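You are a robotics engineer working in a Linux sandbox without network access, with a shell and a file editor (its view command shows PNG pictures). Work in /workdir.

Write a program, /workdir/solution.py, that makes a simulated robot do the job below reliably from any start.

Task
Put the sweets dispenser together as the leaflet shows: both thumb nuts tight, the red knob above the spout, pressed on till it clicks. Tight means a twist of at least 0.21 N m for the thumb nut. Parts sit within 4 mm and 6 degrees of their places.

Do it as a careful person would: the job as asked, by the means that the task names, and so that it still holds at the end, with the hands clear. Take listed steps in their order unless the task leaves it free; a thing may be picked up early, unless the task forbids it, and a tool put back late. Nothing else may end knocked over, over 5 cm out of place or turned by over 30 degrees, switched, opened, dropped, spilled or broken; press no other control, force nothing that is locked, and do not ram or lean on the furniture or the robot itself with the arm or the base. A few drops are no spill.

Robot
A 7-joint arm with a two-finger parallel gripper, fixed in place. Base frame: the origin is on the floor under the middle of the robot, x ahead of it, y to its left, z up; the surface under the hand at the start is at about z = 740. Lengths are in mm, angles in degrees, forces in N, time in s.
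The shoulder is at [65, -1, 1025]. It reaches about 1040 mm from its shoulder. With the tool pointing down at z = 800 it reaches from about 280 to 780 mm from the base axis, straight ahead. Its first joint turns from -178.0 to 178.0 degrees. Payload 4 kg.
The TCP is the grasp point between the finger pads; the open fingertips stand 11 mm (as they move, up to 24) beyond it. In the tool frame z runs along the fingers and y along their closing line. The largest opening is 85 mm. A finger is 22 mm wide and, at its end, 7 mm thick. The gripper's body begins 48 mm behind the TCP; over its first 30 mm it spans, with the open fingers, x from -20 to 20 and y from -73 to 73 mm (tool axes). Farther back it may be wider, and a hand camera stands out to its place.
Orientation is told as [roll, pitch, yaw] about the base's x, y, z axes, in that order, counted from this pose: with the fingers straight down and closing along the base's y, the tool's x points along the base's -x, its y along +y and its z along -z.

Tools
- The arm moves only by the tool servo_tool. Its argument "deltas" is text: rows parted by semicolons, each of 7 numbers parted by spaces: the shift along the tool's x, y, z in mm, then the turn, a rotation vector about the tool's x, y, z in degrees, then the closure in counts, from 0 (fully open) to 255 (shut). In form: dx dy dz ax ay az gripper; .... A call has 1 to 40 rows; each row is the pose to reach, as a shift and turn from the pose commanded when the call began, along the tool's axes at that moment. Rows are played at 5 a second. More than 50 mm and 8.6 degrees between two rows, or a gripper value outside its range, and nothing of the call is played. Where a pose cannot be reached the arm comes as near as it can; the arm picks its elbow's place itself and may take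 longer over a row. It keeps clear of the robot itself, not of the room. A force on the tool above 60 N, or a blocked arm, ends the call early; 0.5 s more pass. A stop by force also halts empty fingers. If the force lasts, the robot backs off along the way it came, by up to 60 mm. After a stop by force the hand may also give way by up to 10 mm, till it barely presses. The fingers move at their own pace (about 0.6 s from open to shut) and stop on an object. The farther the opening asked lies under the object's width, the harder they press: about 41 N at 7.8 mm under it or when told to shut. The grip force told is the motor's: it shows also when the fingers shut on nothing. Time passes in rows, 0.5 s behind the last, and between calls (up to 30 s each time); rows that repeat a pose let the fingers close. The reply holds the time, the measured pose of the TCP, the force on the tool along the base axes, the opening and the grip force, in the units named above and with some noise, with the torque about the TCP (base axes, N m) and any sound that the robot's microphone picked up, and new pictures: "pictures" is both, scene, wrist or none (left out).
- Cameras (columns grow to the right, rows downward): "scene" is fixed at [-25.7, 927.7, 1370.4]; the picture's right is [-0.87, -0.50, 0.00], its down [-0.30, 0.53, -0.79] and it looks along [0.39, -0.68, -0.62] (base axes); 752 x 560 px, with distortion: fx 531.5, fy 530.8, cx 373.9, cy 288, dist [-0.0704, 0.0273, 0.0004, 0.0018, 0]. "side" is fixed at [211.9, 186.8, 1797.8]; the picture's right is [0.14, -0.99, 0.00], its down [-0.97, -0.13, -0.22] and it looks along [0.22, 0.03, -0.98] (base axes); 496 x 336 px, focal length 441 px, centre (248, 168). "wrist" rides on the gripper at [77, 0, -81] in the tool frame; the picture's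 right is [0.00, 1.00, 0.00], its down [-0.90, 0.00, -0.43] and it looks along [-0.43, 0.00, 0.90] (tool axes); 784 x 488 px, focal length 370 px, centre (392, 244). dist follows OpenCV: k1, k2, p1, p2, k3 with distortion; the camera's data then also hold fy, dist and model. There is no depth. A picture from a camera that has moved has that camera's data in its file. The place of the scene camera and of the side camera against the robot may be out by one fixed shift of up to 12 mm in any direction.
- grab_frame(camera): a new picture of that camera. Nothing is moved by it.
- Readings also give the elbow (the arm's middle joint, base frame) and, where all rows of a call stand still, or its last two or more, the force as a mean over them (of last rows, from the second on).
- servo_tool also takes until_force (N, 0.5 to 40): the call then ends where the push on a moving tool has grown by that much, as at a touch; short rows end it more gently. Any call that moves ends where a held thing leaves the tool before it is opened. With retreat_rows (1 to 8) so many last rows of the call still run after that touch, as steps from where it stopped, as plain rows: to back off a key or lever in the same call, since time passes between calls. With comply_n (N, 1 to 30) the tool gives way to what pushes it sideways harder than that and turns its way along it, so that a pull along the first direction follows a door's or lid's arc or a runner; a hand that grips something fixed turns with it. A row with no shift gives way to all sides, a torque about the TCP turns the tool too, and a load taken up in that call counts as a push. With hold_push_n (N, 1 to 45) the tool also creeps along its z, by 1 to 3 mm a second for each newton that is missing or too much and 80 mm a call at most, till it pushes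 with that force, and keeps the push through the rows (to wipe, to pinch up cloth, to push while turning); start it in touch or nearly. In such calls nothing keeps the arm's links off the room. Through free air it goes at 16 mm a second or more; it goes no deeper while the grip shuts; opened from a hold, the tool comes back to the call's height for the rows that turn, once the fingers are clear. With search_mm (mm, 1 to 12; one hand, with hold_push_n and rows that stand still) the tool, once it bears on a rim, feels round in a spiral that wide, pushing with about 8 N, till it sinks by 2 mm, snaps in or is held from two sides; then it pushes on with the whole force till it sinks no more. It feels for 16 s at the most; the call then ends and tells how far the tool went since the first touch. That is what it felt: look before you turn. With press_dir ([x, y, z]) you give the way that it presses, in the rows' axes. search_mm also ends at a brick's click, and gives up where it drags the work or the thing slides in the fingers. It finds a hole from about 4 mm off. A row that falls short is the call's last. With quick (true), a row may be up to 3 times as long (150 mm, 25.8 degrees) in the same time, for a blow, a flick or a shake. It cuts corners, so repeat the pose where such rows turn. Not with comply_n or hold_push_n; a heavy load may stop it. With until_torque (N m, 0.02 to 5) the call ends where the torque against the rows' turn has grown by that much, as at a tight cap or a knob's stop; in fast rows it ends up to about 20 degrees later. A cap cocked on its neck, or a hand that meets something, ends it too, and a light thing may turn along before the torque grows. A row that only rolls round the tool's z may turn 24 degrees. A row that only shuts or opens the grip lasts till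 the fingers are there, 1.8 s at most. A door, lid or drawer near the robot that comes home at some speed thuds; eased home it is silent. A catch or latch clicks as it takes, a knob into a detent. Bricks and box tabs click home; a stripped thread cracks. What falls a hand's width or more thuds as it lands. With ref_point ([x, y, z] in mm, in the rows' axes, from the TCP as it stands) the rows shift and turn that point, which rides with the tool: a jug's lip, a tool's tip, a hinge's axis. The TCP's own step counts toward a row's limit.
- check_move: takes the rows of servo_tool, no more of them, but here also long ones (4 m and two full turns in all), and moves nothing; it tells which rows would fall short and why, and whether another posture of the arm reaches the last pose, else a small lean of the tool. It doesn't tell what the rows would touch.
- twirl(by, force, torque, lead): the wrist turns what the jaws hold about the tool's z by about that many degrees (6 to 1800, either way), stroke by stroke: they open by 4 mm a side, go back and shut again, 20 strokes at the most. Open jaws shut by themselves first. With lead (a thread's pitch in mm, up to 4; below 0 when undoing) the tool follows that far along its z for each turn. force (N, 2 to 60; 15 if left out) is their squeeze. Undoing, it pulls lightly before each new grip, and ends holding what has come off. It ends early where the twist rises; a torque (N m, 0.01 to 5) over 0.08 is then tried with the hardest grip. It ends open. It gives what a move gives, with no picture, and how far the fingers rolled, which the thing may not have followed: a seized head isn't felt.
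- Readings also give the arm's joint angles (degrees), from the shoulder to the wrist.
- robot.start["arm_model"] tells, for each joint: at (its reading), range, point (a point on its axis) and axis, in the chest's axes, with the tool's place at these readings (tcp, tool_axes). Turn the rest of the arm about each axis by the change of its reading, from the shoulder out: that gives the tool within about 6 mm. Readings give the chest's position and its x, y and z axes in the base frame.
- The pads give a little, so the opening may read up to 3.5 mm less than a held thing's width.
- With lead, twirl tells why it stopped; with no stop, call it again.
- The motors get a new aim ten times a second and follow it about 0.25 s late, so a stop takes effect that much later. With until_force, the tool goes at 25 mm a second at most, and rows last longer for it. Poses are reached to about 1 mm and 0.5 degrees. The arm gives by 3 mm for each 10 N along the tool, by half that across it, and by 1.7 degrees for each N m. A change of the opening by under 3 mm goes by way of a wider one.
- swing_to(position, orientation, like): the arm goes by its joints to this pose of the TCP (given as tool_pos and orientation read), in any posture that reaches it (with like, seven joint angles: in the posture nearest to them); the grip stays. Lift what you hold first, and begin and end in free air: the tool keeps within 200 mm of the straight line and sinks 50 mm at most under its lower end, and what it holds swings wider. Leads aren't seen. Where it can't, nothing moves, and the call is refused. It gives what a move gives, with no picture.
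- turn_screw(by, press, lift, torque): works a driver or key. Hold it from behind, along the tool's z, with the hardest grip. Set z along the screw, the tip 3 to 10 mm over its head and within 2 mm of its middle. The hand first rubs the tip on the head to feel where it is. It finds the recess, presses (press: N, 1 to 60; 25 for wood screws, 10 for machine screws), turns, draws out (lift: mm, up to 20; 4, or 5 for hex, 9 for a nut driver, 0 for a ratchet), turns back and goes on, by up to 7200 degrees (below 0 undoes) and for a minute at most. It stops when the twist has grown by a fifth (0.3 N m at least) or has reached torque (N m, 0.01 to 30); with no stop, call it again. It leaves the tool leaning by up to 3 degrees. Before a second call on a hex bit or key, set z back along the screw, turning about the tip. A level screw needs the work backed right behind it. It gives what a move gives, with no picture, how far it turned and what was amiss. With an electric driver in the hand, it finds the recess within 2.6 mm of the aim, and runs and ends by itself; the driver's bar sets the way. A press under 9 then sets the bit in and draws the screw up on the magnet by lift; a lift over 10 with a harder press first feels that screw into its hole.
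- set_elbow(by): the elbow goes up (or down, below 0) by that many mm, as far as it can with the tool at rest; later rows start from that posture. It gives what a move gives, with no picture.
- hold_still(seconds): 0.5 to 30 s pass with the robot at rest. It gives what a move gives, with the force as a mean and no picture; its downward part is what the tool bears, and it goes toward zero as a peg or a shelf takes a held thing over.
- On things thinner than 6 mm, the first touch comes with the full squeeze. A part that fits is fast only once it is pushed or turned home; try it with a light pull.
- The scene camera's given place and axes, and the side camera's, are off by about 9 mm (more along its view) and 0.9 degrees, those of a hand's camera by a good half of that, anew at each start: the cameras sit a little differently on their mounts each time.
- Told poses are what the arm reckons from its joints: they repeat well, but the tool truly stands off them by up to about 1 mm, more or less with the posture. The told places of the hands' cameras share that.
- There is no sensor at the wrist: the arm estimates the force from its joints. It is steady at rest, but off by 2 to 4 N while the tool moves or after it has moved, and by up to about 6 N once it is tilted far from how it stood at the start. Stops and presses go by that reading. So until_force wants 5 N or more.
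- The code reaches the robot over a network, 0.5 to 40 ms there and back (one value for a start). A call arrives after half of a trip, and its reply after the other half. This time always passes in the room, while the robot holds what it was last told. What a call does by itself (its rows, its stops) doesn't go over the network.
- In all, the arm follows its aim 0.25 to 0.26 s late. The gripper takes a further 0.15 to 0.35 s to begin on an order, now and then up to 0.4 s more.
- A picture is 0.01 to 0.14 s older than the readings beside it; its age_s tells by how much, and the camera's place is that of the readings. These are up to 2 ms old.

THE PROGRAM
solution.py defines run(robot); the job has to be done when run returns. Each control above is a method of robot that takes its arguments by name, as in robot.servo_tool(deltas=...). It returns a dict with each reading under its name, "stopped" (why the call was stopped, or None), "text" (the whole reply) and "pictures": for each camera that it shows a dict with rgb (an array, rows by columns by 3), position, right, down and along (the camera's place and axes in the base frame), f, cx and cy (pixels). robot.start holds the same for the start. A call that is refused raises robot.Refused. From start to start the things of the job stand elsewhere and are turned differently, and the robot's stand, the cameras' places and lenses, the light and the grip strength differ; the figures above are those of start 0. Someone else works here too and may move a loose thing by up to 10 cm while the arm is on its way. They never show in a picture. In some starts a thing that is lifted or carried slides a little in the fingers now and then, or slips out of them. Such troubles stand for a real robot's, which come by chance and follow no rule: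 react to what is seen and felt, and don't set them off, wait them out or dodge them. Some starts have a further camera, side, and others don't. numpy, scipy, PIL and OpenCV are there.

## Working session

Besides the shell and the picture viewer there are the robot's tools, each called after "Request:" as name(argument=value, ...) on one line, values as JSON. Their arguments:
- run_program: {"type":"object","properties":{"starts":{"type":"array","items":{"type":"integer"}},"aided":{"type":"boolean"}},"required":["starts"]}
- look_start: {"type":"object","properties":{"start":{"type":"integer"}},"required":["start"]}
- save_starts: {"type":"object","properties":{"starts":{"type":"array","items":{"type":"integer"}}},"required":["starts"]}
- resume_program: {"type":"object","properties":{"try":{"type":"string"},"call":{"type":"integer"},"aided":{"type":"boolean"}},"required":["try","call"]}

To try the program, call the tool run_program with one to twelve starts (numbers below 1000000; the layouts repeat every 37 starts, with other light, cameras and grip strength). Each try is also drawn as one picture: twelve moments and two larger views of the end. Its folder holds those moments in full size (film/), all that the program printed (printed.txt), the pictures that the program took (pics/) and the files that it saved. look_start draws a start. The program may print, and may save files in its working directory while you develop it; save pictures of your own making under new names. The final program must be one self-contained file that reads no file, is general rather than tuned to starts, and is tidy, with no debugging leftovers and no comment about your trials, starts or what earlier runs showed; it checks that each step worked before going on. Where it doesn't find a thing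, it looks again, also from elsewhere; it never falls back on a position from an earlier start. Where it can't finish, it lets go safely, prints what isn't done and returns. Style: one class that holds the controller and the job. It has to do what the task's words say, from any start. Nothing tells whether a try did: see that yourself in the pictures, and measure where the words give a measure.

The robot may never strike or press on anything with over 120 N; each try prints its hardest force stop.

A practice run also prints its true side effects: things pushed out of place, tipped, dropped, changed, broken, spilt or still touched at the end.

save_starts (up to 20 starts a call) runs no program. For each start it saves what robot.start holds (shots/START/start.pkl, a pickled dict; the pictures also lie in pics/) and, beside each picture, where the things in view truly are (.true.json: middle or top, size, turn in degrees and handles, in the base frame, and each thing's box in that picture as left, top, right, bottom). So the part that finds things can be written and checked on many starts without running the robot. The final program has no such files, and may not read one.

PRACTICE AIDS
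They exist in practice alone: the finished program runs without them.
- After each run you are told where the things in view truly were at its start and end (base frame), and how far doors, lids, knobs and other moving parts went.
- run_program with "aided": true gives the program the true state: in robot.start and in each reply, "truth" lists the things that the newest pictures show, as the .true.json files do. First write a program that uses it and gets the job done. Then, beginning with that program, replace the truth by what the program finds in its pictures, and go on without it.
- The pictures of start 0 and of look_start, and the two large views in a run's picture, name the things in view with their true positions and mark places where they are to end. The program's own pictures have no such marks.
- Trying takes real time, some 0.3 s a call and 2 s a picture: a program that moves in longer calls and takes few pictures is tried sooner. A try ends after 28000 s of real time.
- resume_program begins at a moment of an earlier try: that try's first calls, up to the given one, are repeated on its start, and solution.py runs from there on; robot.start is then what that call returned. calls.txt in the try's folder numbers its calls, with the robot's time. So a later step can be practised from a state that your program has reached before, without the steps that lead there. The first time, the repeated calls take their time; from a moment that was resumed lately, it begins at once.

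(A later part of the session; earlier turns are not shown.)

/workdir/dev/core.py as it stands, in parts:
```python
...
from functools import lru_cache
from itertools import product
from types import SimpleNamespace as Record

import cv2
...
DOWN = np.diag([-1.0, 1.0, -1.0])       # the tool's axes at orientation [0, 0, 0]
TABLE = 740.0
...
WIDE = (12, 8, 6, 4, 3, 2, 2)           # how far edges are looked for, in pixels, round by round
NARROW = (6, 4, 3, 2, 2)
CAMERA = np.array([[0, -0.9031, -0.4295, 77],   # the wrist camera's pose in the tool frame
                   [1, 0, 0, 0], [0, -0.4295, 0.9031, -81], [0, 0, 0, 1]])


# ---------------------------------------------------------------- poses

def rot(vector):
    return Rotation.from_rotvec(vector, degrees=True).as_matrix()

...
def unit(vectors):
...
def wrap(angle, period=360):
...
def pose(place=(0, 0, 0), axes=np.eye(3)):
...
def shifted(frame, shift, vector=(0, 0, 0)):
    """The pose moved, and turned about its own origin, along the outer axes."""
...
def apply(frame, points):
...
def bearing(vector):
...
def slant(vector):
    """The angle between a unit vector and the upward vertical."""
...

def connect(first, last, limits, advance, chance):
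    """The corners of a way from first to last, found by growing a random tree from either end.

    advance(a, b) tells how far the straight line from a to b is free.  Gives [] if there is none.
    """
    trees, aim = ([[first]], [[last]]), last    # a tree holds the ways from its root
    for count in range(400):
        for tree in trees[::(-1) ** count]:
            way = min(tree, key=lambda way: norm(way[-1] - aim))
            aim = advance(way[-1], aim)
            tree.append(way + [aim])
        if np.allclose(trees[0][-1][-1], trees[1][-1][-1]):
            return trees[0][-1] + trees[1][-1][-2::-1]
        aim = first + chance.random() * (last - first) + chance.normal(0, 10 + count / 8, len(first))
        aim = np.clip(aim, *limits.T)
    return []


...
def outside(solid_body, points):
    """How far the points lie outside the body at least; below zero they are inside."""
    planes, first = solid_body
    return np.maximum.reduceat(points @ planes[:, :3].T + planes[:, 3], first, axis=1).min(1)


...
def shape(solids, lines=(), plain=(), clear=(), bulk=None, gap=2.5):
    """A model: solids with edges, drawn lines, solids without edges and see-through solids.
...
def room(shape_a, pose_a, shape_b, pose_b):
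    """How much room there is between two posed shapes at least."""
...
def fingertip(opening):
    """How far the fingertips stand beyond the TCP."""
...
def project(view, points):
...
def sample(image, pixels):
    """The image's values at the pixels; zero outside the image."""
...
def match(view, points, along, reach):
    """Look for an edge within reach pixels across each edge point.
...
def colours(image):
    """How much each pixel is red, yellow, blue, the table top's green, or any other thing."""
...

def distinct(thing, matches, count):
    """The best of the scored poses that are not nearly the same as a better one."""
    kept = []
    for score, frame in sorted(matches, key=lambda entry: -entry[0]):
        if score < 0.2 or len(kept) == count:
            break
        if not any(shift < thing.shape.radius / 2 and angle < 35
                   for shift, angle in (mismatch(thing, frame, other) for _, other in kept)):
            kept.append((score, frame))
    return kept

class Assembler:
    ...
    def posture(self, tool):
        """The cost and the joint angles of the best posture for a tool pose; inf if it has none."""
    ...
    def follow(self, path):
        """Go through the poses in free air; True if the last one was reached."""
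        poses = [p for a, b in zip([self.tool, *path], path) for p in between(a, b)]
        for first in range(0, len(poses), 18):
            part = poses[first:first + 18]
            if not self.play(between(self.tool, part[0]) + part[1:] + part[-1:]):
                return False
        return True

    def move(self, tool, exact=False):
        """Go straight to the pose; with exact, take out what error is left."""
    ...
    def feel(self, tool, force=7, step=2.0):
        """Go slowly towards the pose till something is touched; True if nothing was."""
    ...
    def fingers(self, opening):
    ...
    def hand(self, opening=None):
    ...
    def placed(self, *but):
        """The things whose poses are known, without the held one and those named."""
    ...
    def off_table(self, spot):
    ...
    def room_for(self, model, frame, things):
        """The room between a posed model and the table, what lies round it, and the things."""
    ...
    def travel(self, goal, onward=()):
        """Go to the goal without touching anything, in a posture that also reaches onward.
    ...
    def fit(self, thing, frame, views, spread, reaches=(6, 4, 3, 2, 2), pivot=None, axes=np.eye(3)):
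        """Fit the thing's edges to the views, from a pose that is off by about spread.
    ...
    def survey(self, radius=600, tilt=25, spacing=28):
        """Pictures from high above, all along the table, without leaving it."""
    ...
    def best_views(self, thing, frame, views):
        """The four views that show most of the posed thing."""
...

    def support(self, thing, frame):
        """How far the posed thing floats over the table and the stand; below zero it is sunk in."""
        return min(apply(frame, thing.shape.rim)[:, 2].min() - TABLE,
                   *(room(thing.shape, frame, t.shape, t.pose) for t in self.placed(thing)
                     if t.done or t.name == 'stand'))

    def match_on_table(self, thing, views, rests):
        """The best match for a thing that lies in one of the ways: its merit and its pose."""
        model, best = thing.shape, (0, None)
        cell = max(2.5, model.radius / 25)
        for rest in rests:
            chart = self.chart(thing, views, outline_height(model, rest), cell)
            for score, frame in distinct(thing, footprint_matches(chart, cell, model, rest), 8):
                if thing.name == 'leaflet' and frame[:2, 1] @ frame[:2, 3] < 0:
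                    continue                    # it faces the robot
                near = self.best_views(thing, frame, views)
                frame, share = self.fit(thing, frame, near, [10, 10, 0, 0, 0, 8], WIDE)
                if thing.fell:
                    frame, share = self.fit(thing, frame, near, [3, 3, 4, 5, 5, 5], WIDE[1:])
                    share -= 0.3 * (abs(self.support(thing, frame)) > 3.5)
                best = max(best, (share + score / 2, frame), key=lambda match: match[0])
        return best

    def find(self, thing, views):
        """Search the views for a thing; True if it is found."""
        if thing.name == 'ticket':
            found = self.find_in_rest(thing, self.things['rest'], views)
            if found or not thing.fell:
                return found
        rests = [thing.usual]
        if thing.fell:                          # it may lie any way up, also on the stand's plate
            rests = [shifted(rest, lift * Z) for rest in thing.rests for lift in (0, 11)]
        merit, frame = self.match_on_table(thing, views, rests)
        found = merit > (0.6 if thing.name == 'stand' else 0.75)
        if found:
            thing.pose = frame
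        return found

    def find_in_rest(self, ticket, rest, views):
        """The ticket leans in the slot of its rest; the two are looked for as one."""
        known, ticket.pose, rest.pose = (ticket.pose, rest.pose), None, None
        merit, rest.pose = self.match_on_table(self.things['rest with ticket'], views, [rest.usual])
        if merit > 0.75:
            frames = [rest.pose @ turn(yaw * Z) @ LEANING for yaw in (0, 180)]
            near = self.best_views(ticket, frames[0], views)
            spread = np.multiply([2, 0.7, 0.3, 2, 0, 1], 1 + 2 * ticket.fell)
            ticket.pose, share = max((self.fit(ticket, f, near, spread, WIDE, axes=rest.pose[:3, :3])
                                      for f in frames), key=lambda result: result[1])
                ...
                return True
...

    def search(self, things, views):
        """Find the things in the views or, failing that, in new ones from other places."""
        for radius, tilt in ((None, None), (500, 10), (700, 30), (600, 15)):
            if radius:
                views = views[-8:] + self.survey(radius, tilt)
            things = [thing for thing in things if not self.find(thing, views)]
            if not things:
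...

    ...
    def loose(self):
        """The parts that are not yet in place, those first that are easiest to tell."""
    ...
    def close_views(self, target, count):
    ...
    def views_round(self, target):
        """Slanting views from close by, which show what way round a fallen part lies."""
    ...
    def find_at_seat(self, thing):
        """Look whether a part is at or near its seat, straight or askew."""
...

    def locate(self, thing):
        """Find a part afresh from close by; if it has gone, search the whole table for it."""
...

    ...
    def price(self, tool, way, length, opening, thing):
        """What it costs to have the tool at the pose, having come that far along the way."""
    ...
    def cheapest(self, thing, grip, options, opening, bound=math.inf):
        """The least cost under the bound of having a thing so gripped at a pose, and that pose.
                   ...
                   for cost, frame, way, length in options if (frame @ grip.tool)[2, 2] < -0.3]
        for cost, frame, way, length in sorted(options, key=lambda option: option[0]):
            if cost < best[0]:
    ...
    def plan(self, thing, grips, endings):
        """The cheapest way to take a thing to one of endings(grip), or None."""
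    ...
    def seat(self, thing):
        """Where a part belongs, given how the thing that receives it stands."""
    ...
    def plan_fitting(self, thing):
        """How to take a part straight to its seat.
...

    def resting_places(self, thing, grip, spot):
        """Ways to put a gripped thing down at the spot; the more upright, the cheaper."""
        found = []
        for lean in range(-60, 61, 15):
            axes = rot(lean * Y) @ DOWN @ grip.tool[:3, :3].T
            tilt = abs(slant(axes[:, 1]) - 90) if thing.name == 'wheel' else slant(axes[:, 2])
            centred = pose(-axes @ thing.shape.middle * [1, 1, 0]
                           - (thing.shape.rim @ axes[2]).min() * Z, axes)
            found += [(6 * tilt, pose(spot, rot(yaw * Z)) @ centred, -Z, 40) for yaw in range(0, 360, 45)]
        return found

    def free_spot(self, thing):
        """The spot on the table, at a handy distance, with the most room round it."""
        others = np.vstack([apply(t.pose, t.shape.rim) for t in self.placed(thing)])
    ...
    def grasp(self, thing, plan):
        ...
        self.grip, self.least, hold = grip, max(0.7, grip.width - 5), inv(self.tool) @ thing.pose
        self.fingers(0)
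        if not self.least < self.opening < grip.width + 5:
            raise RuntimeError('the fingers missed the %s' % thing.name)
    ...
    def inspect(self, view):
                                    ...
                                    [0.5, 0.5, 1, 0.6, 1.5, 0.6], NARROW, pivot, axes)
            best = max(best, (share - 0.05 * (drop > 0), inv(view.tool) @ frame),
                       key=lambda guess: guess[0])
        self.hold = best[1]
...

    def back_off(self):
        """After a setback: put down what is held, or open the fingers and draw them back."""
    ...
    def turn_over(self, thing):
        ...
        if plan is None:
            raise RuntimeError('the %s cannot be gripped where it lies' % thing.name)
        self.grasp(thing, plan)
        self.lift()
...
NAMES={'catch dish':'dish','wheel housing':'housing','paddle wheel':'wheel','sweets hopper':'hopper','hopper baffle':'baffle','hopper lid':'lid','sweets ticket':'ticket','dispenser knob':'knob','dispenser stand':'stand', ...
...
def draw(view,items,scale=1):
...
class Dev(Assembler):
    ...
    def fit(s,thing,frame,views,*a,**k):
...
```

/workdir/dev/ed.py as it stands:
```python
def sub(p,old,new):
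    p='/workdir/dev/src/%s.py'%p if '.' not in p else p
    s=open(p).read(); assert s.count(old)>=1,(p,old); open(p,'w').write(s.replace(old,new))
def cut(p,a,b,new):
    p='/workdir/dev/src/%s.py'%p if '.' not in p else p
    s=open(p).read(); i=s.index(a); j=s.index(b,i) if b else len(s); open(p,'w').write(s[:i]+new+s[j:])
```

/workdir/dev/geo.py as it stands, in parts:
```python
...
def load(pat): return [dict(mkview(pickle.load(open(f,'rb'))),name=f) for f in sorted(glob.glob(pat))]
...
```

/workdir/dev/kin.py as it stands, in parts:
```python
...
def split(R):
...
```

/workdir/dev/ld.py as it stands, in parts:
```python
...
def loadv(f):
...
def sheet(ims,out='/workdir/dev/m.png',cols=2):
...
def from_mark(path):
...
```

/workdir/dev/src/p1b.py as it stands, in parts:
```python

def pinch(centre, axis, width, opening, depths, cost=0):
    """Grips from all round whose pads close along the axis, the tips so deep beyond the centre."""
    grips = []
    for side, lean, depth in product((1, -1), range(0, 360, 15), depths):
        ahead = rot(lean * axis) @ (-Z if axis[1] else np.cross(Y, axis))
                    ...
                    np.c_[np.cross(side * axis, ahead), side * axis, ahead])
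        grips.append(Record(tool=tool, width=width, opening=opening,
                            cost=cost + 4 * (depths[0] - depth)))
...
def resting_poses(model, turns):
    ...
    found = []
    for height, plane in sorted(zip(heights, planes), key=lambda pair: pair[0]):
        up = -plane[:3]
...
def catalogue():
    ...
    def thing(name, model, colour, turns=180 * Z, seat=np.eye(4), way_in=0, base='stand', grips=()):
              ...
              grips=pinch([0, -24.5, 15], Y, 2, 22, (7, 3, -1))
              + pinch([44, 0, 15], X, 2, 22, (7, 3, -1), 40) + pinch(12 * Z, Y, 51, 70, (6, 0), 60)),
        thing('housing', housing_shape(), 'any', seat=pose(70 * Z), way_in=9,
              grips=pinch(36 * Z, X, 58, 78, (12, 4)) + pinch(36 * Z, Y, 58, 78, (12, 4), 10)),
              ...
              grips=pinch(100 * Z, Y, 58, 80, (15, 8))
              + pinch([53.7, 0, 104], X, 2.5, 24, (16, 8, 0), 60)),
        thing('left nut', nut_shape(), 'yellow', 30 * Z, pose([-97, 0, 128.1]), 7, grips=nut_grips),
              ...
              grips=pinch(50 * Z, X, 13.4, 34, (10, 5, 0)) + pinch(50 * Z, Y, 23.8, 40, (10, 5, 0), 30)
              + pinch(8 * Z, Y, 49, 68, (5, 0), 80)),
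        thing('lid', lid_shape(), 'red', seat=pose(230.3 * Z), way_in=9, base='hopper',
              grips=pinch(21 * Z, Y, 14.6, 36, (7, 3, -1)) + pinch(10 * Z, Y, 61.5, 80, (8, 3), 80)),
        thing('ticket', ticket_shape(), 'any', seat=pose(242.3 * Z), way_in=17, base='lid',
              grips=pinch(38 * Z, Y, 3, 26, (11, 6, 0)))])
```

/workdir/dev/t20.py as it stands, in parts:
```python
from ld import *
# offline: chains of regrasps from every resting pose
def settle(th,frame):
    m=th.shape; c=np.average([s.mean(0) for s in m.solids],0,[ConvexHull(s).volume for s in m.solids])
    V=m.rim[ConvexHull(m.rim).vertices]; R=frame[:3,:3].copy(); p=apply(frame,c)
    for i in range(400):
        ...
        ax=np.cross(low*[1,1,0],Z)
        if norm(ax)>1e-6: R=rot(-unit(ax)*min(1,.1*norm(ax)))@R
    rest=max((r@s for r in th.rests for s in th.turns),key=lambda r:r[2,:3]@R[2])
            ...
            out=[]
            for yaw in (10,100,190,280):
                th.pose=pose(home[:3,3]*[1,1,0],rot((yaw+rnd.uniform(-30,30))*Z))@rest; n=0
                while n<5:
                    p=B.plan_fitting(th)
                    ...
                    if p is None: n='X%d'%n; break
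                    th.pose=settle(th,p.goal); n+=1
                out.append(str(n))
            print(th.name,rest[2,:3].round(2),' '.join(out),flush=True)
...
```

```bash
cd /workdir/dev && python3 - <<'E'
s=open('t20.py').read()
s=s.replace("th.pose=settle(th,p.goal); n+=1","""th.pose=settle(th,p.goal); n+=1
                    if V: print('     w%.0f c%.0f slants %.0f %.0f'%(p.grip.width,p.cost,slant(-(p.start@p.grip.tool)[:3,2]),slant(-(p.goal@p.grip.tool)[:3,2])),'up',p.goal[2,:3].round(2),'->',th.pose[2,:3].round(2))""")
s=s.replace("# offline: chains","V=os.environ.get('V')\n# offline: chains").replace("V=m.rim[ConvexHull(m.rim).vertices]","Q=m.rim[ConvexHull(m.rim).vertices]").replace("W=(V-c)","W=(Q-c)").replace("for yaw in (10,100,190,280):","for yaw in (10,100,190,280)[:1 if V else 4]:").replace("while n<5","while n<(3 if V else 5)")
open('t20.py','w').write(s)
E
export OMP_NUM_THREADS=1; (V=1 timeout 570 python3 t20.py dish baffle > o1.txt 2>&1 & V=1 timeout 570 python3 t20.py "left nut" lid > o2.txt 2>&1; wait); cat o1.txt o2.txt
```

```text
     w51 c756 slants 30 60 up [-1.  0. -0.] -> [-1. -0.  0.]
     w51 c335 slants 0 60 up [0.5  0.   0.87] -> [ 1. -0.  0.]
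     w51 c337 slants 0 60 up [0.5  0.   0.87] -> [ 1. -0.  0.]
dish [ 0. -0. -1.] 3
dish [0. 0. 1.] 0
dish [-0.  1.  0.] X0
dish [ 1. -0. -0.] 0
baffle [-0. -0.  1.] 0
     w13 c193 slants 46 60 up [ 0. -0.  1.] -> [ 0. -0.  1.]
baffle [ 0.17  0.95 -0.26] 1
     w13 c193 slants 46 60 up [ 0. -0.  1.] -> [ 0. -0.  1.]
baffle [ 0.17 -0.95 -0.26] 1
     w13 c100 slants 30 60 up [ 0. -0.  1.] -> [ 0. -0.  1.]
baffle [0. 1. 0.] 1
     w49 c315 slants 54 60 up [-0.26  0.    0.97] -> [-0.77 -0.   -0.63]
     w24 c480 slants 9 60 up [0.87 0.   0.5 ] -> [ 0.77 -0.   -0.63]
     w24 c480 slants 9 60 up [0.87 0.   0.5 ] -> [ 0.77 -0.   -0.63]
baffle [ 0.77 -0.   -0.63] 3
     w49 c598 slants 60 60 up [0.87 0.   0.5 ] -> [ 0.77 -0.   -0.63]
     w24 c480 slants 9 60 up [0.87 0.   0.5 ] -> [ 0.77 -0.   -0.63]
     w24 c480 slants 9 60 up [0.87 0.   0.5 ] -> [ 0.77 -0.   -0.63]
baffle [-0.  0. -1.] 3
     w28 c696 slants 30 60 up [-1.  0. -0.] -> [-0.99 -0.13  0.  ]
     w28 c232 slants 31 45 up [-0.26  0.    0.97] -> [-0.99 -0.13  0.  ]
     w28 c227 slants 17 60 up [0.26 0.   0.97] -> [0.99 0.13 0.  ]
left nut [ 0.  0. -1.] 3
left nut [-0. -0.  1.] 0
     w28 c172 slants 45 45 up [-0.  0.  1.] -> [-0.92  0.38  0.  ]
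     w28 c217 slants 31 45 up [0.26 0.   0.97] -> [0.99 0.13 0.  ]
     w28 c232 slants 31 45 up [-0.26  0.    0.97] -> [-0.99 -0.13  0.  ]
left nut [0.99 0.13 0.  ] 3
lid [-0. -0.  1.] 0
     w62 c615 slants 60 60 up [0.87 0.   0.5 ] -> [ 0.  0. -1.]
     w62 c621 slants 60 60 up [-0.87  0.    0.5 ] -> [ 0.   -0.57 -0.82]
lid [-0. -0. -1.] X2
lid [-0.    0.57 -0.82] X0
```

```bash
cd /workdir/dev && sed -i 's/R=rot(-unit(ax)/R=rot(unit(ax)/' t20.py && python3 - <<'E'
from ed import *
cut('p5',"    def resting_places(","    def free_spot(",'''    def resting_places(self, thing, grip, spot):
        """Ways to put a gripped thing down at the spot; the more upright, the cheaper."""
        found, leans = [], range(-60, 61, 15)
        for lean in [ahead * Y for ahead in leans] + [side * X for side in leans if side]:
            axes = rot(lean) @ DOWN @ grip.tool[:3, :3].T
            tilt = abs(slant(axes[:, 1]) - 90) if thing.name == 'wheel' else slant(axes[:, 2])
            centred = pose(-axes @ thing.shape.middle * [1, 1, 0]
                           - (thing.shape.rim @ axes[2]).min() * Z, axes)
            found += [(6 * tilt + abs(lean[0]) + self.chance.uniform(0, 20),
                       pose(spot, rot(yaw * Z)) @ centred, -Z, 40) for yaw in range(0, 360, 45)]
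        return found

''')
sub('p1b',"""+ pinch(12 * Z, Y, 51, 70, (6, 0), 60)),""","""+ pinch(12 * Z, Y, 51, 70, (6, 0), 60)
              + pinch([0, -16, 10.6], Z, 21, 42, (6, 0), 90)),""")
sub('p1b',"""+ pinch(10 * Z, Y, 61.5, 80, (8, 3), 80)),""","""+ pinch(10 * Z, Y, 61.5, 80, (8, 3), 80)
              + pinch([0, -20, 6], Z, 11.7, 28, (8, 3), 90)),""")
sub('p1b',"""+ pinch(8 * Z, Y, 49, 68, (5, 0), 80)),""","""+ pinch(8 * Z, Y, 49, 68, (5, 0), 80)
              + pinch([34, 0, 3], Y, 10, 28, (3, 0), 90) + pinch([34, 0, 3], Z, 6, 24, (5,), 90)),""")
E
python3 build.py; export OMP_NUM_THREADS=1; (timeout 570 python3 t20.py dish housing wheel hopper > o1.txt 2>&1 & timeout 570 python3 t20.py "left nut" knob baffle lid > o2.txt 2>&1; wait); cat o1.txt o2.txt
```

```text
dish [ 0. -0. -1.] 2 1 1 2
dish [0. 0. 1.] 0 0 0 0
dish [-0.  1.  0.] 1 1 0 0
dish [ 1. -0. -0.] 1 1 0 1
housing [ 0.  0. -1.] 2 2 2 2
housing [1. 0. 0.] 1 1 1 1
housing [-0.  1. -0.] 0 0 0 0
housing [0. 0. 1.] 0 0 0 0
wheel [1. 0. 0.] 0 0 0 0
wheel [ 0.87 -0.    0.5 ] 0 0 0 0
wheel [-0. -1.  0.] 0 0 0 0
wheel [-0.  1. -0.] 1 1 1 1
hopper [0. 0. 1.] 0 0 0 0
hopper [ 0.  1. -0.] X0 X0 0 X0
hopper [ 0.89 -0.   -0.45] 1 1 X0 X0
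hopper [ 0. -0. -1.] X0 X0 X0 X0
left nut [ 0.  0. -1.] 2 2 2 2
left nut [-0. -0.  1.] 0 0 0 0
left nut [0.99 0.13 0.  ] 1 1 1 1
knob [-0. -0.  1.] 0 0 0 0
knob [ 0.  0. -1.] 1 1 1 2
knob [0.99 0.13 0.  ] 1 0 0 0
baffle [-0. -0.  1.] 0 0 0 0
baffle [ 0.17  0.95 -0.26] 1 1 1 1
baffle [ 0.17 -0.95 -0.26] 1 1 1 1
baffle [0. 1. 0.] 1 0 1 1
baffle [ 0.77 -0.   -0.63] 1 1 2 1
baffle [-0.  0. -1.] 1 2 1 1
lid [-0. -0.  1.] 0 X0 0 0
lid [-0. -0. -1.] 1 1 1 1
lid [-0.    0.57 -0.82] X0 1 1 X0
```

```bash
cd /workdir/dev && cat > t21.py <<'E'
from ld import *
# offline: parts at their places, turned at random and moved a little: is there a plan?
rnd=np.random.default_rng(int(sys.argv[1])); n=0
for f in sorted(glob.glob('/workdir/runs/04[37]_*/mark_dish*.pkl'))[int(sys.argv[1])::2]:
    B=from_mark(f)
    for th in B.things.values():
        if not th.grips: continue
        home=th.pose
        for k in range(3 if th.name not in('knob',) else 1):
            th.pose=shifted(home,np.r_[rnd.normal(0,30,2),0]*(th.name!='ticket'),rnd.uniform(0,360)*Z)
            rest=B.things['rest']; keep=rest.pose
            if th.name=='ticket': rest.pose=th.pose@inv(home)@keep
            elif min(room(th.shape,th.pose,t.shape,t.pose) for t in B.placed(th))<15: continue
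            n+=1; p=B.plan_fitting(th)
            if p is None:
                spot=B.free_spot(th); p=B.plan(th,th.grips,lambda g:B.resting_places(th,g,spot))
                if p is None or th.name=='ticket': print(f[18:29],th.name,'r%.0f'%norm(th.pose[:2,3]-B.shoulder[:2]),'gap %.0f'%min(room(th.shape,th.pose,t.shape,t.pose) for t in B.placed(th)),'yaw %.0f'%wrap(bearing(th.pose[:3,1])-bearing(th.pose[:3,3]-B.shoulder),180),p is not None,flush=True)
            rest.pose=keep
        th.pose=B.seat(th); th.done=True
print(n,'cases')
E
export OMP_NUM_THREADS=1; (timeout 570 python3 t21.py 0 > o1.txt 2>&1 & timeout 570 python3 t21.py 1 > o2.txt 2>&1; wait); cat o1.txt o2.txt
```

```text
234 cases
233 cases
```

```bash
cd /workdir/dev && for s in 5 6; do grep -v "follow_stand\|swing" ../runs/048_start$s/log.txt | sed -n '/mark ticket/,$p' | head -16 | cut -c1-170; done; ls ../runs/048_start6/mark_ticket* | head -3
```

```text
== mark ticket1065 call 1065 t 1873.6 cpu 345
  find rest with ticket v[229, 230] 1.07 at [702.  55. 748.] up [ 0. -0.  1.] yaw -49 err [-0.  1. -0.] tyaw -48.0 tilt 0
  plan ticket 12 (grip 0 w3, 4, 0) cpu 0
  v231 place_again ticket 0.87 d [ 0.1 -0.1  0. ] [ 0.  -0.   0.2] err [-0.9  0.6 -0.3] yaw -0.1 tilt 5
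  v232 place_again ticket 0.92 d [0.1 0.1 0. ] [-0.   0.  -0.1] err [-0.8  0.7 -0.3] yaw -0.2 tilt 5
  v233 place_again ticket 0.89 d [ 1.3 -0.6  0. ] [-0.   0.  -0.2] err [ 0.5  0.  -0.3] yaw -0.4 tilt 4
   [1092 heard: thud]
  DROP ticket 18 59 [ 669.  151. 1080.]
Setback: the ticket slipped out of the fingers.
  at t 1914.9 call 1094 tool [ 669.  151. 1080.] open 0.0
== mark ticket1096 call 1096 t 1917.5 cpu 347
  TRUTH moved ticket [790.0, 187.0, 741.0] 48.0 90 125
  find rest with ticket v[234, 235] 1.04 at [700.  54. 748.] up [ 0. -0.  1.] yaw -48 err [-1.  1. -0.] tyaw -48.0 tilt 0
  find ticket v[234, 235] 1.44 at [789. 188. 741.] up [-0.01  1.   -0.  ] yaw -243 err [-1.  1.  0.] tyaw 48.0 tilt 90
  find rest with ticket v[235, 236, 237] 0.99 at [700.  54. 748.] up [-0. -0.  1.] yaw -48 err [-1.  1.  0.] tyaw -48.0 tilt 0
  find ticket v[235, 236, 237] 1.38 at [789. 188. 741.] up [-0.01  1.    0.01] yaw -167 err [-1.  1. -0.] tyaw 48.0 tilt 90
== mark ticket834 call 834 t 1551.6 cpu 269
  find rest with ticket v[188, 189] 1.18 at [652. 175. 748.] up [-0. -0.  1.] yaw -14 err [ 0. -0. -0.] tyaw -14.0 tilt 0
  plan ticket 12 (grip 0 w3, 4, 0) cpu 0
  v190 place_again ticket 0.96 d [0.1 0.3 0. ] [ 0. -0.  0.] err [ 0.8  0.  -0.1] yaw -0.3 tilt 5
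  v191 place_again ticket 0.96 d [ 0.1 -0.   0. ] [-0.  0. -0.] err [ 0.9 -0.  -0.1] yaw -0.3 tilt 5
  v192 place_again ticket 0.96 d [-0.1  0.1  0. ] [-0.  0.  0.] err [ 0.8  0.1 -0.1] yaw -0.3 tilt 5
   [862 heard: thud]
  DROP ticket 27 49 [ 570.  309. 1080.]
Setback: the ticket slipped out of the fingers.
  at t 1599.3 call 864 tool [ 570.  309. 1081.] open 0.0
== mark ticket866 call 866 t 1601.9 cpu 272
  TRUTH moved ticket [603.0, 321.0, 741.0] 66.0 90 35
  find rest with ticket v[193, 194] 1.04 at [653. 175. 748.] up [-0.  0.  1.] yaw -194 err [ 1. -0. -0.] tyaw -14.0 tilt 0
  find ticket v[193, 194] 1.41 at [604. 321. 741.] up [-0.  1. -0.] yaw -256 err [1. 0. 0.] tyaw 66.0 tilt 90
  find rest with ticket v[195, 196, 197] 0.94 at [652. 174. 748.] up [ 0. -0.  1.] yaw -15 err [ 0. -1.  0.] tyaw -14.0 tilt 0
  find ticket v[195, 196, 197] 1.42 at [604. 321. 742.] up [-0.01  1.   -0.01] yaw -258 err [1. 0. 1.] tyaw 66.0 tilt 90
../runs/048_start6/mark_ticket1010.pkl
../runs/048_start6/mark_ticket1031.pkl
../runs/048_start6/mark_ticket1052.pkl
```

```bash
cd /workdir/dev && cat > t22.py <<'E'
from ld import *
def face(v,frame,k=4):
    side=-1 if apply(inv(frame),v.camera[:3,3])[1]<0 else 1
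    g=np.array([[[-side*x,side*1.55,z] for x in np.arange(-35,35,1/k)] for z in np.arange(50,0,-1/k)])
    return sample(v.image,project(v,apply(frame,g)))
ims=[]
for run,a,b in (('048_start5',(229,230,231),(235,236,237)),('048_start6',(188,189,190),(195,196,197))):
    d='/workdir/runs/%s/'%run; M=sorted(glob.glob(d+'mark_ticket*'),key=lambda f:int(f.split('ticket')[-1][:-4]))
    P=pickle.load(open(glob.glob(d+'v%03d_*.pkl'%a[2])[0],'rb'))['frame']; Q=from_mark(M[2]).things['ticket'].pose
    for n in a+b:
        v=loadv(glob.glob(d+'v%03d_*.pkl'%n)[0]); v.camera=v.told@v.mount
        ims.append(np.clip(face(v,P if n in a else Q),0,255).astype(np.uint8))
sheet(ims,cols=3)
E
python3 t22.py
```

```text
(no output)
```

View /workdir/dev/m.png

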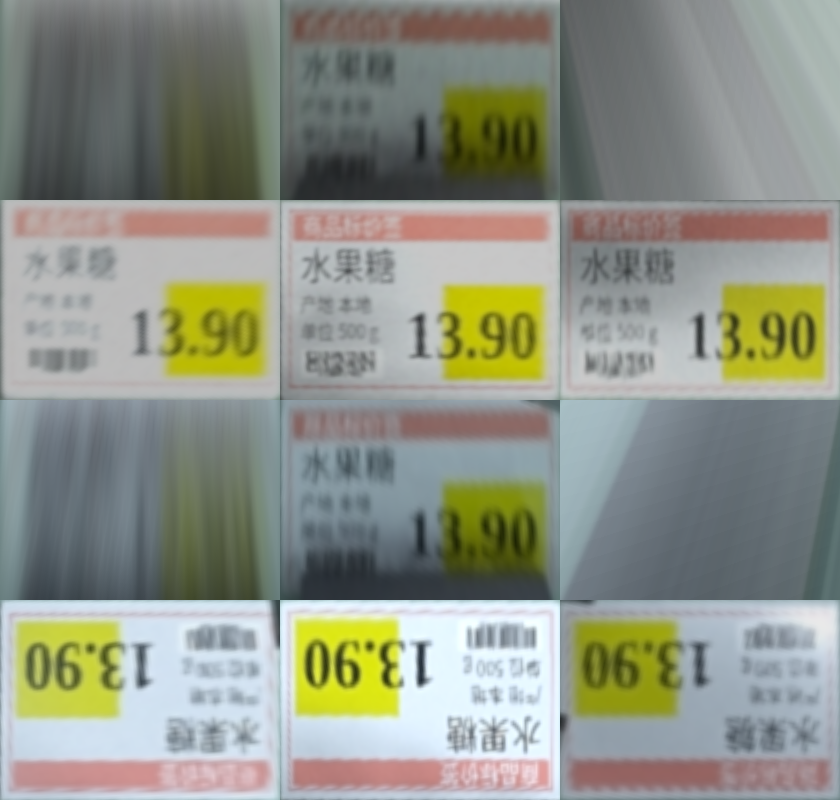

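```bash
cd /workdir/dev && python3 - <<'E'
from ed import *
sub('p4b','''    def support(self, thing, frame):
        """How far the posed thing floats over the table and the stand; below zero it is sunk in."""
        return min(apply(frame, thing.shape.rim)[:, 2].min() - TABLE,
                   *(room(thing.shape, frame, t.shape, t.pose) for t in self.placed(thing)
                     if t.done or t.name == 'stand'))
''','''    def fit_fallen(self, thing, frame, views, spread, reaches):
        """Fit a thing that may lie at any slant; it counts less if it floats or is sunk in."""
        frame, share = self.fit(thing, frame, views, spread, reaches, apply(frame, thing.shape.middle))
        gap = min(apply(frame, thing.shape.rim)[:, 2].min() - TABLE,
                  *(room(thing.shape, frame, t.shape, t.pose) for t in self.placed(thing)))
        return frame, share - 0.3 * (abs(gap) > 3.5)

    def match_askew(self, thing, frame, views):
        """The best match about the pose for a thing that leans on another: its merit and its pose."""
        best, middle = (0, frame), pose(thing.shape.middle)
        views, cube = self.best_views(thing, frame, views), Rotation.create_group('O').as_matrix()
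        for spins in (Rotation.random(100, self.chance).as_matrix(), cube,
                      rot(self.chance.normal(0, 15, (24, 3))), cube):
            for start in [best[1] @ middle @ pose(axes=spin) @ inv(middle) for spin in spins]:
                frame, share = self.fit_fallen(thing, start, views, [8, 8, 8, 15, 15, 15],
                                               (20, 14, 10, 6, 4, 2, 2))
                best = max(best, (share + 0.3, frame), key=lambda match: match[0])
        return best
''')
sub('p4b','''                    frame, share = self.fit(thing, frame, near, [3, 3, 4, 5, 5, 5], WIDE[1:])
                    share -= 0.3 * (abs(self.support(thing, frame)) > 3.5)
''','''                    frame, share = self.fit_fallen(thing, frame, near, [3, 3, 4, 5, 5, 5], WIDE[1:])
''')
E
python3 build.py; cat > t23.py <<'E'
from ld import *
cases={'a':('048_start1','housing397',(97,98,99)),'b':('048_start2','housing156',(39,40,41)),'c':('048_start17','housing158',(37,38,39)),'d':('048_start17','housing158',(37,38,39,40,41,42,43))}
ims=[]
for c in sys.argv[1]:
    run,mark,ns=cases[c]; d='/workdir/runs/%s/'%run; B=from_mark(d+'mark_%s.pkl'%mark); B.quiet=True
    V=[loadv(d+'v%03d_over.pkl'%n) for n in ns]
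    for v in V: v.colours=colours(v.image)
    th=B.things[mark.rstrip('0123456789')]; T=[t for v in V for t in v.truth if NAMES[t['name']] in th.name][0]
    t=time.time(); m,f=B.match_on_table(th,V,[shifted(r,l*Z) for r in th.rests for l in (0,11)]); print(c,'level %.2f %.0fs'%(m,time.time()-t),(apply(f,th.shape.middle)-T['centre']).round(0))
    for k in range(2):
        t=time.time(); m,g=B.match_askew(th,f,V); print('  askew %.2f %.0fs'%(m,time.time()-t),(apply(g,th.shape.middle)-T['centre']).round(0),'tilt %.0f'%slant(g[:3,2]),g[2,:3].round(2),T['tilt'],flush=True)
    ims.append(draw(V[1],[(th.shape,g,[])])[::-1,::-1][94:444,142:642])
sheet(ims,'/workdir/dev/m%s.png'%sys.argv[1])
E
export OMP_NUM_THREADS=1; (timeout 570 python3 t23.py ab > o1.txt 2>&1 & timeout 570 python3 t23.py cd > o2.txt 2>&1; wait); cat o1.txt o2.txt
```

```text
a level 0.66 14s [-5.  8. -9.]
  askew 1.14 25s [-0. -0. -0.] tilt 24 [ 0.41 -0.    0.91] 24
  askew 1.15 24s [-0. -0. -0.] tilt 24 [-0.41  0.    0.91] 24
b level 0.57 17s [ 4. 10. -5.]
  askew 1.06 28s [-0. -1. -0.] tilt 36 [0.39 0.44 0.81] 36
  askew 1.07 28s [-0. -1. -0.] tilt 36 [0.4  0.43 0.81] 36
c level 0.82 16s [3. 3. 6.]
  askew 1.06 27s [ 0. -1. -0.] tilt 14 [0.24 0.04 0.97] 14
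  askew 1.06 25s [ 0. -1. -0.] tilt 14 [0.24 0.04 0.97] 14
d level 0.57 25s [2. 1. 4.]
  askew 1.07 37s [ 0. -1. -1.] tilt 14 [0.24 0.03 0.97] 14
  askew 1.07 37s [ 0. -1. -1.] tilt 14 [0.24 0.03 0.97] 14
```

```bash
cd /workdir/dev && python3 - <<'E'
from ed import *
cut('p4b',"    def fit_fallen(","    def match_on_table(",'''    def gap(self, thing, frame):
        """The room between the posed thing and the others."""
        return min(room(thing.shape, frame, t.shape, t.pose) for t in self.placed(thing))

    def fit_fallen(self, thing, frame, views, spread, reaches):
        """Fit a thing that may lie at any slant; it counts less if it floats or is sunk in."""
        frame, share = self.fit(thing, frame, views, spread, reaches, apply(frame, thing.shape.middle))
        gap = min(apply(frame, thing.shape.rim)[:, 2].min() - TABLE, self.gap(thing, frame))
        return frame, share - 0.3 * (abs(gap) > 3.5)

    def match_askew(self, thing, frame, views):
        """The best match about the pose for a thing that leans on another: its merit and its pose."""
        best, middle = (0, frame), pose(thing.shape.middle)
        views, cube = self.best_views(thing, frame, views), Rotation.create_group('O').as_matrix()
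        for spins in (Rotation.random(100, self.chance).as_matrix(), cube,
                      rot(self.chance.normal(0, 15, (24, 3))), cube):
            for start in [best[1] @ middle @ pose(axes=spin) @ inv(middle) for spin in spins]:
                frame, share = self.fit_fallen(thing, start, views, [8, 8, 8, 15, 15, 15],
                                               (20, 14, 10, 6, 4, 2, 2))
                best = max(best, (share + 0.2, frame), key=first)
        return best

''')
cut('p4b',"    def find(self","    def find_in_rest(",'''    def find(self, thing, views):
        """Search the views for a thing; gives the merit of the match, or 0 if there is none."""
        if thing.name == 'ticket' and self.find_in_rest(thing, self.things['rest'], views):
            return 1
        if thing.fell:                          # it may lie any way up, also on the stand's plate
            rests = [shifted(rest, lift * Z) for rest in thing.rests for lift in (0, 11)]
        else:
            rests = [] if thing.name == 'ticket' else [thing.usual]
        merit, frame = self.match_on_table(thing, views, rests)
        if thing.fell and 0 < merit < 1.05 and self.gap(thing, frame) < 15:
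            merit, frame = max((merit, frame), self.match_askew(thing, frame, views), key=first)
        if merit < (0.6 if thing.name == 'stand' else 0.75):
            return 0
        thing.pose = head_up(frame, views) if thing.name == 'ticket' else frame
        return merit

''')
cut('p4b',"    def locate(self",None,'''    def examine(self, thing):
        """Look from close by where a part should be; gives the merit of the match and the pose."""
        target = np.r_[apply(thing.pose, thing.shape.middle)[:2], TABLE + 15]
        views = self.close_views(target, 2 + thing.fell)
        merit = self.find(thing, views)
        if merit and thing.fell:
            views += self.views_round(apply(thing.pose, thing.shape.middle))
            merit = max(merit, self.find(thing, views))
        return merit, thing.pose

    def locate(self, thing):
        """Find a part afresh; if it has gone or is in doubt, search the whole table for it."""
        if thing.fell and norm((thing.pose - self.seat(thing))[:2, 3]) < 50 and self.find_at_seat(thing):
            return
        best = self.examine(thing)
        for radius, tilt in SURVEYS if best[0] < 0.75 + 0.2 * thing.fell else ():
            views = self.survey(radius, tilt)
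            if thing.name in [other.name for other in self.loose() if self.find(other, views)]:
                best = max(best, self.examine(thing), key=first)
            if best[0]:
                break
        if not best[0]:
            raise LookupError('the %s is nowhere to be seen' % thing.name)
        thing.pose = best[1]
''')
sub('p4b',"""        for radius, tilt in ((None, None), (500, 10), (700, 30), (600, 15)):
            if radius:
                views = views[-8:] + self.survey(radius, tilt)
""","""        for count, (radius, tilt) in enumerate(SURVEYS):
            if count:
                views = views[-8:] + self.survey(radius, tilt)
""")
sub('p4b',"key=lambda match: match[0]","key=first")
sub('p5',"key=lambda option: option[0]","key=first"); sub('p5',"key=lambda pair: pair[0]","key=first"); sub('p5',"""best = max(best, (share - 0.05 * (drop > 0), inv(view.tool) @ frame),
                       key=lambda guess: guess[0])""","best = max(best, (share - 0.05 * (drop > 0), inv(view.tool) @ frame), key=first)")
sub('p1b',"key=lambda pair: pair[0]","key=first")
sub('p1',"from itertools import product\n","from itertools import product\nfrom operator import itemgetter\n")
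sub('p1',"""NARROW = (6, 4, 3, 2, 2)
""","""NARROW = (6, 4, 3, 2, 2)
SURVEYS = ((600, 25), (500, 10), (700, 30), (600, 15))  # radii and tilts for looking along the table
""")
sub('p1',"""

# ---------------------------------------------------------------- poses
""","""
first = itemgetter(0)


# ---------------------------------------------------------------- poses
""")
sub('p1',"def connect(first, last,","def connect(start, last,"); sub('p1',"way from first to last","way from start to last")
sub('p1',"trees, aim = ([[first]], [[last]])","trees, aim = ([[start]], [[last]])")
sub('p1',"aim = first + chance.random() * (last - first) + chance.normal(0, 10 + count / 8, len(first))","aim = start + chance.random() * (last - start) + chance.normal(0, 10 + count / 8, len(last))")
sub('p1',"planes, first = solid_body","planes, starts = solid_body"); sub('p1',", first, axis=1)",", starts, axis=1)")
sub('p3',"""        for first in range(0, len(poses), 18):
            part = poses[first:first + 18]""","""        for done in range(0, len(poses), 18):
            part = poses[done:done + 18]""")
sub('p2',"def distinct(",'''def head_up(frame, views):
    """A fallen ticket's pose, turned if need be so that the red band of its print is at its top."""
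    redness = [sum((sample(view.image, project(view, apply(frame, band))) @ [1, -1, 0]).sum()
                   for view in views)
               for band in (np.linspace([-28, 0, z], [28, 0, z], 15) for z in (45, 5))]
    return frame if redness[0] > redness[1] else frame @ pose(50 * Z, rot(180 * Y))


def distinct(''')
sub('p1b','''def pinch(centre, axis, width, opening, depths, cost=0):
    """Grips from all round whose pads close along the axis, the tips so deep beyond the centre."""
    grips = []
    for side, lean, depth in product((1, -1), range(0, 360, 15), depths):''','''def pinch(centre, axis, width, opening, depths, cost=0, leans=range(0, 360, 15), shut=0):
    """Grips from all round whose pads close along the axis, the tips so deep beyond the centre.

    The fingers come with the opening, and are then told to close to shut.
    """
    grips = []
    for side, lean, depth in product((1, -1), leans, depths):''')
sub('p1b',"grips.append(Record(tool=tool, width=width, opening=opening,","grips.append(Record(tool=tool, width=width, opening=opening, shut=shut,")
sub('p1b',"grips=pinch(38 * Z, Y, 3, 26, (11, 6, 0)))])","""grips=pinch(38 * Z, Y, 3, 26, (11, 6, 0))
              + pinch(24 * Z, X, 70, 85, (-4.6,), 90, leans=(60,), shut=67.5))])""")
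sub('p1b',"""+ pinch([53.7, 0, 104], X, 2.5, 24, (16, 8, 0), 60)),""","""+ pinch([53.7, 0, 104], X, 2.5, 24, (16, 8, 0), 60) + pinch(6 * Z, Y, 58, 80, (3,), 90)),""")
sub('p5',"        self.fingers(0)\n        if not self.least","        self.fingers(grip.shut)\n        if not self.least")
sub('p5',"    def back_off(self):",'''    def shove(self, thing):
        """Push a part that cannot be gripped where it lies, to get it elsewhere and turned."""
        rim, spot = apply(thing.pose, thing.shape.rim), self.free_spot(thing)
        options = []
        for aim, (heading, yaw) in zip(self.chance.choice(rim, 300), self.chance.random((300, 2)) * 360):
            way, lean = rot(heading * Z) @ X, self.chance.choice([0, 20, 35])
            lane = rim[np.abs((rim - aim) @ np.cross(Z, way)) < 10]
            point, moved = lane[(lane @ way).argmin()], shifted(thing.pose, 50 * way)
            axes = rot(lean * unit(np.cross(point, Z))) @ rot(yaw * Z) @ DOWN
            tip = np.r_[point[:2], max(point[2] - 12, TABLE + 4 + lean / 4)]
            tool = pose(tip + 40 * way - fingertip(0) * axes[:, 2], axes)
            if (room(self.hand(0), shifted(tool, -85 * way), thing.shape, thing.pose) > 6
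                    and self.gap(thing, moved) > 8 and self.off_table(moved[:3, 3]) < -100):
                options.append((norm(moved[:3, 3] - spot), tool, way, 85))
        tool = self.cheapest(thing, Record(tool=np.eye(4)), options, 0)[1]
        if tool is None:
            raise RuntimeError('the %s cannot be got at where it lies' % thing.name)
        way = next(option[2] for option in options if option[1] is tool)
        self.fingers(0)
        self.travel(shifted(tool, -85 * way), [tool])
        self.feel(tool, 8, 5)
        thing.pose, thing.fell = shifted(thing.pose, 50 * way), True
        self.move(shifted(self.tool, -20 * way))

    def back_off(self):''')
sub('p6',"""            raise RuntimeError('the %s cannot be gripped where it lies' % thing.name)
""","""            return self.shove(thing)
""")
E
python3 build.py; grep -n "first" src/*.py | grep -v "key=first" | cut -c1-140; cat > t24.py <<'E'
from ld import *
for run,mark,ns in (('048_start5','ticket1096',(235,236,237)),('048_start6','ticket866',(193,194))):
    d='/workdir/runs/%s/'%run; B=from_mark(d+'mark_%s.pkl'%mark); B.quiet=True
    V=[loadv(d+'v%03d_over.pkl'%n) for n in ns]
    for v in V: v.colours=colours(v.image)
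    th=B.things['ticket']; print(B.find(th,V),th.pose.round(2)[:3],len(th.grips))
    p=B.plan_fitting(th); print(p and (p.cost,p.grip.width,slant(-(p.start@p.grip.tool)[:3,2]),slant(-(p.goal@p.grip.tool)[:3,2])))
    for g in th.grips[-2:]:
        for s in th.turns:
            t=th.pose@s@g.tool; u=B.seat(th)@s@g.tool
            print(round(t[2,2],2),'table %.1f %.1f'%(B.room_for(B.hand(85),t,[]),B.room_for(B.hand(70),t,[])),B.price(t,t[:3,2],60,85,th),'seat',B.price(u,-Z,42,78,th),B.posture(u)[0],B.room_for(B.hand(78),u,B.placed(th)))
E
OMP_NUM_THREADS=1 python3 t24.py
```

```text
src/p1.py:39:first = itemgetter(0)
src/p1b.py:19:    """The different ways in which a model can lie on the table, the steadiest first."""
src/p4b.py:149:        """The parts that are not yet in place, those first that are easiest to tell."""
1.357622836456231 [[ -0.66  -0.    -0.75 807.9 ]
 [ -0.75  -0.01   0.66 170.87]
 [ -0.     1.     0.   740.89]] 146
(np.float64(193.57862072461572), 70, 29.86246241629681, 59.999999999999986)
0.86 table -352.7 -352.7 inf seat 14.25340485691156 11.421358432504274 4.527992262598786
-0.87 table 3.8 -0.7 21.928369055481575 seat inf inf 4.5612612617856625
0.86 table -352.7 -352.7 inf seat 58.61725932505447 55.55043286801643 4.527992262598786
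-0.87 table 3.8 -0.7 21.453157980410047 seat inf inf 4.5612612617856625
1.4076296545010458 [[  0.41  -0.01   0.91 580.96]
 [  0.91  -0.    -0.41 331.48]
 [  0.     1.     0.01 741.33]] 146
None
0.86 table -351.8 -351.8 inf seat 13.989877365329566 10.755394935641034 4.460919595051911
-0.87 table 4.4 -0.2 inf seat inf inf 4.628246658917646
0.86 table -351.8 -351.8 inf seat 58.73522097393276 55.109526960265626 4.460919595051911
-0.87 table 4.4 -0.2 inf seat inf inf 4.628246658917646
```

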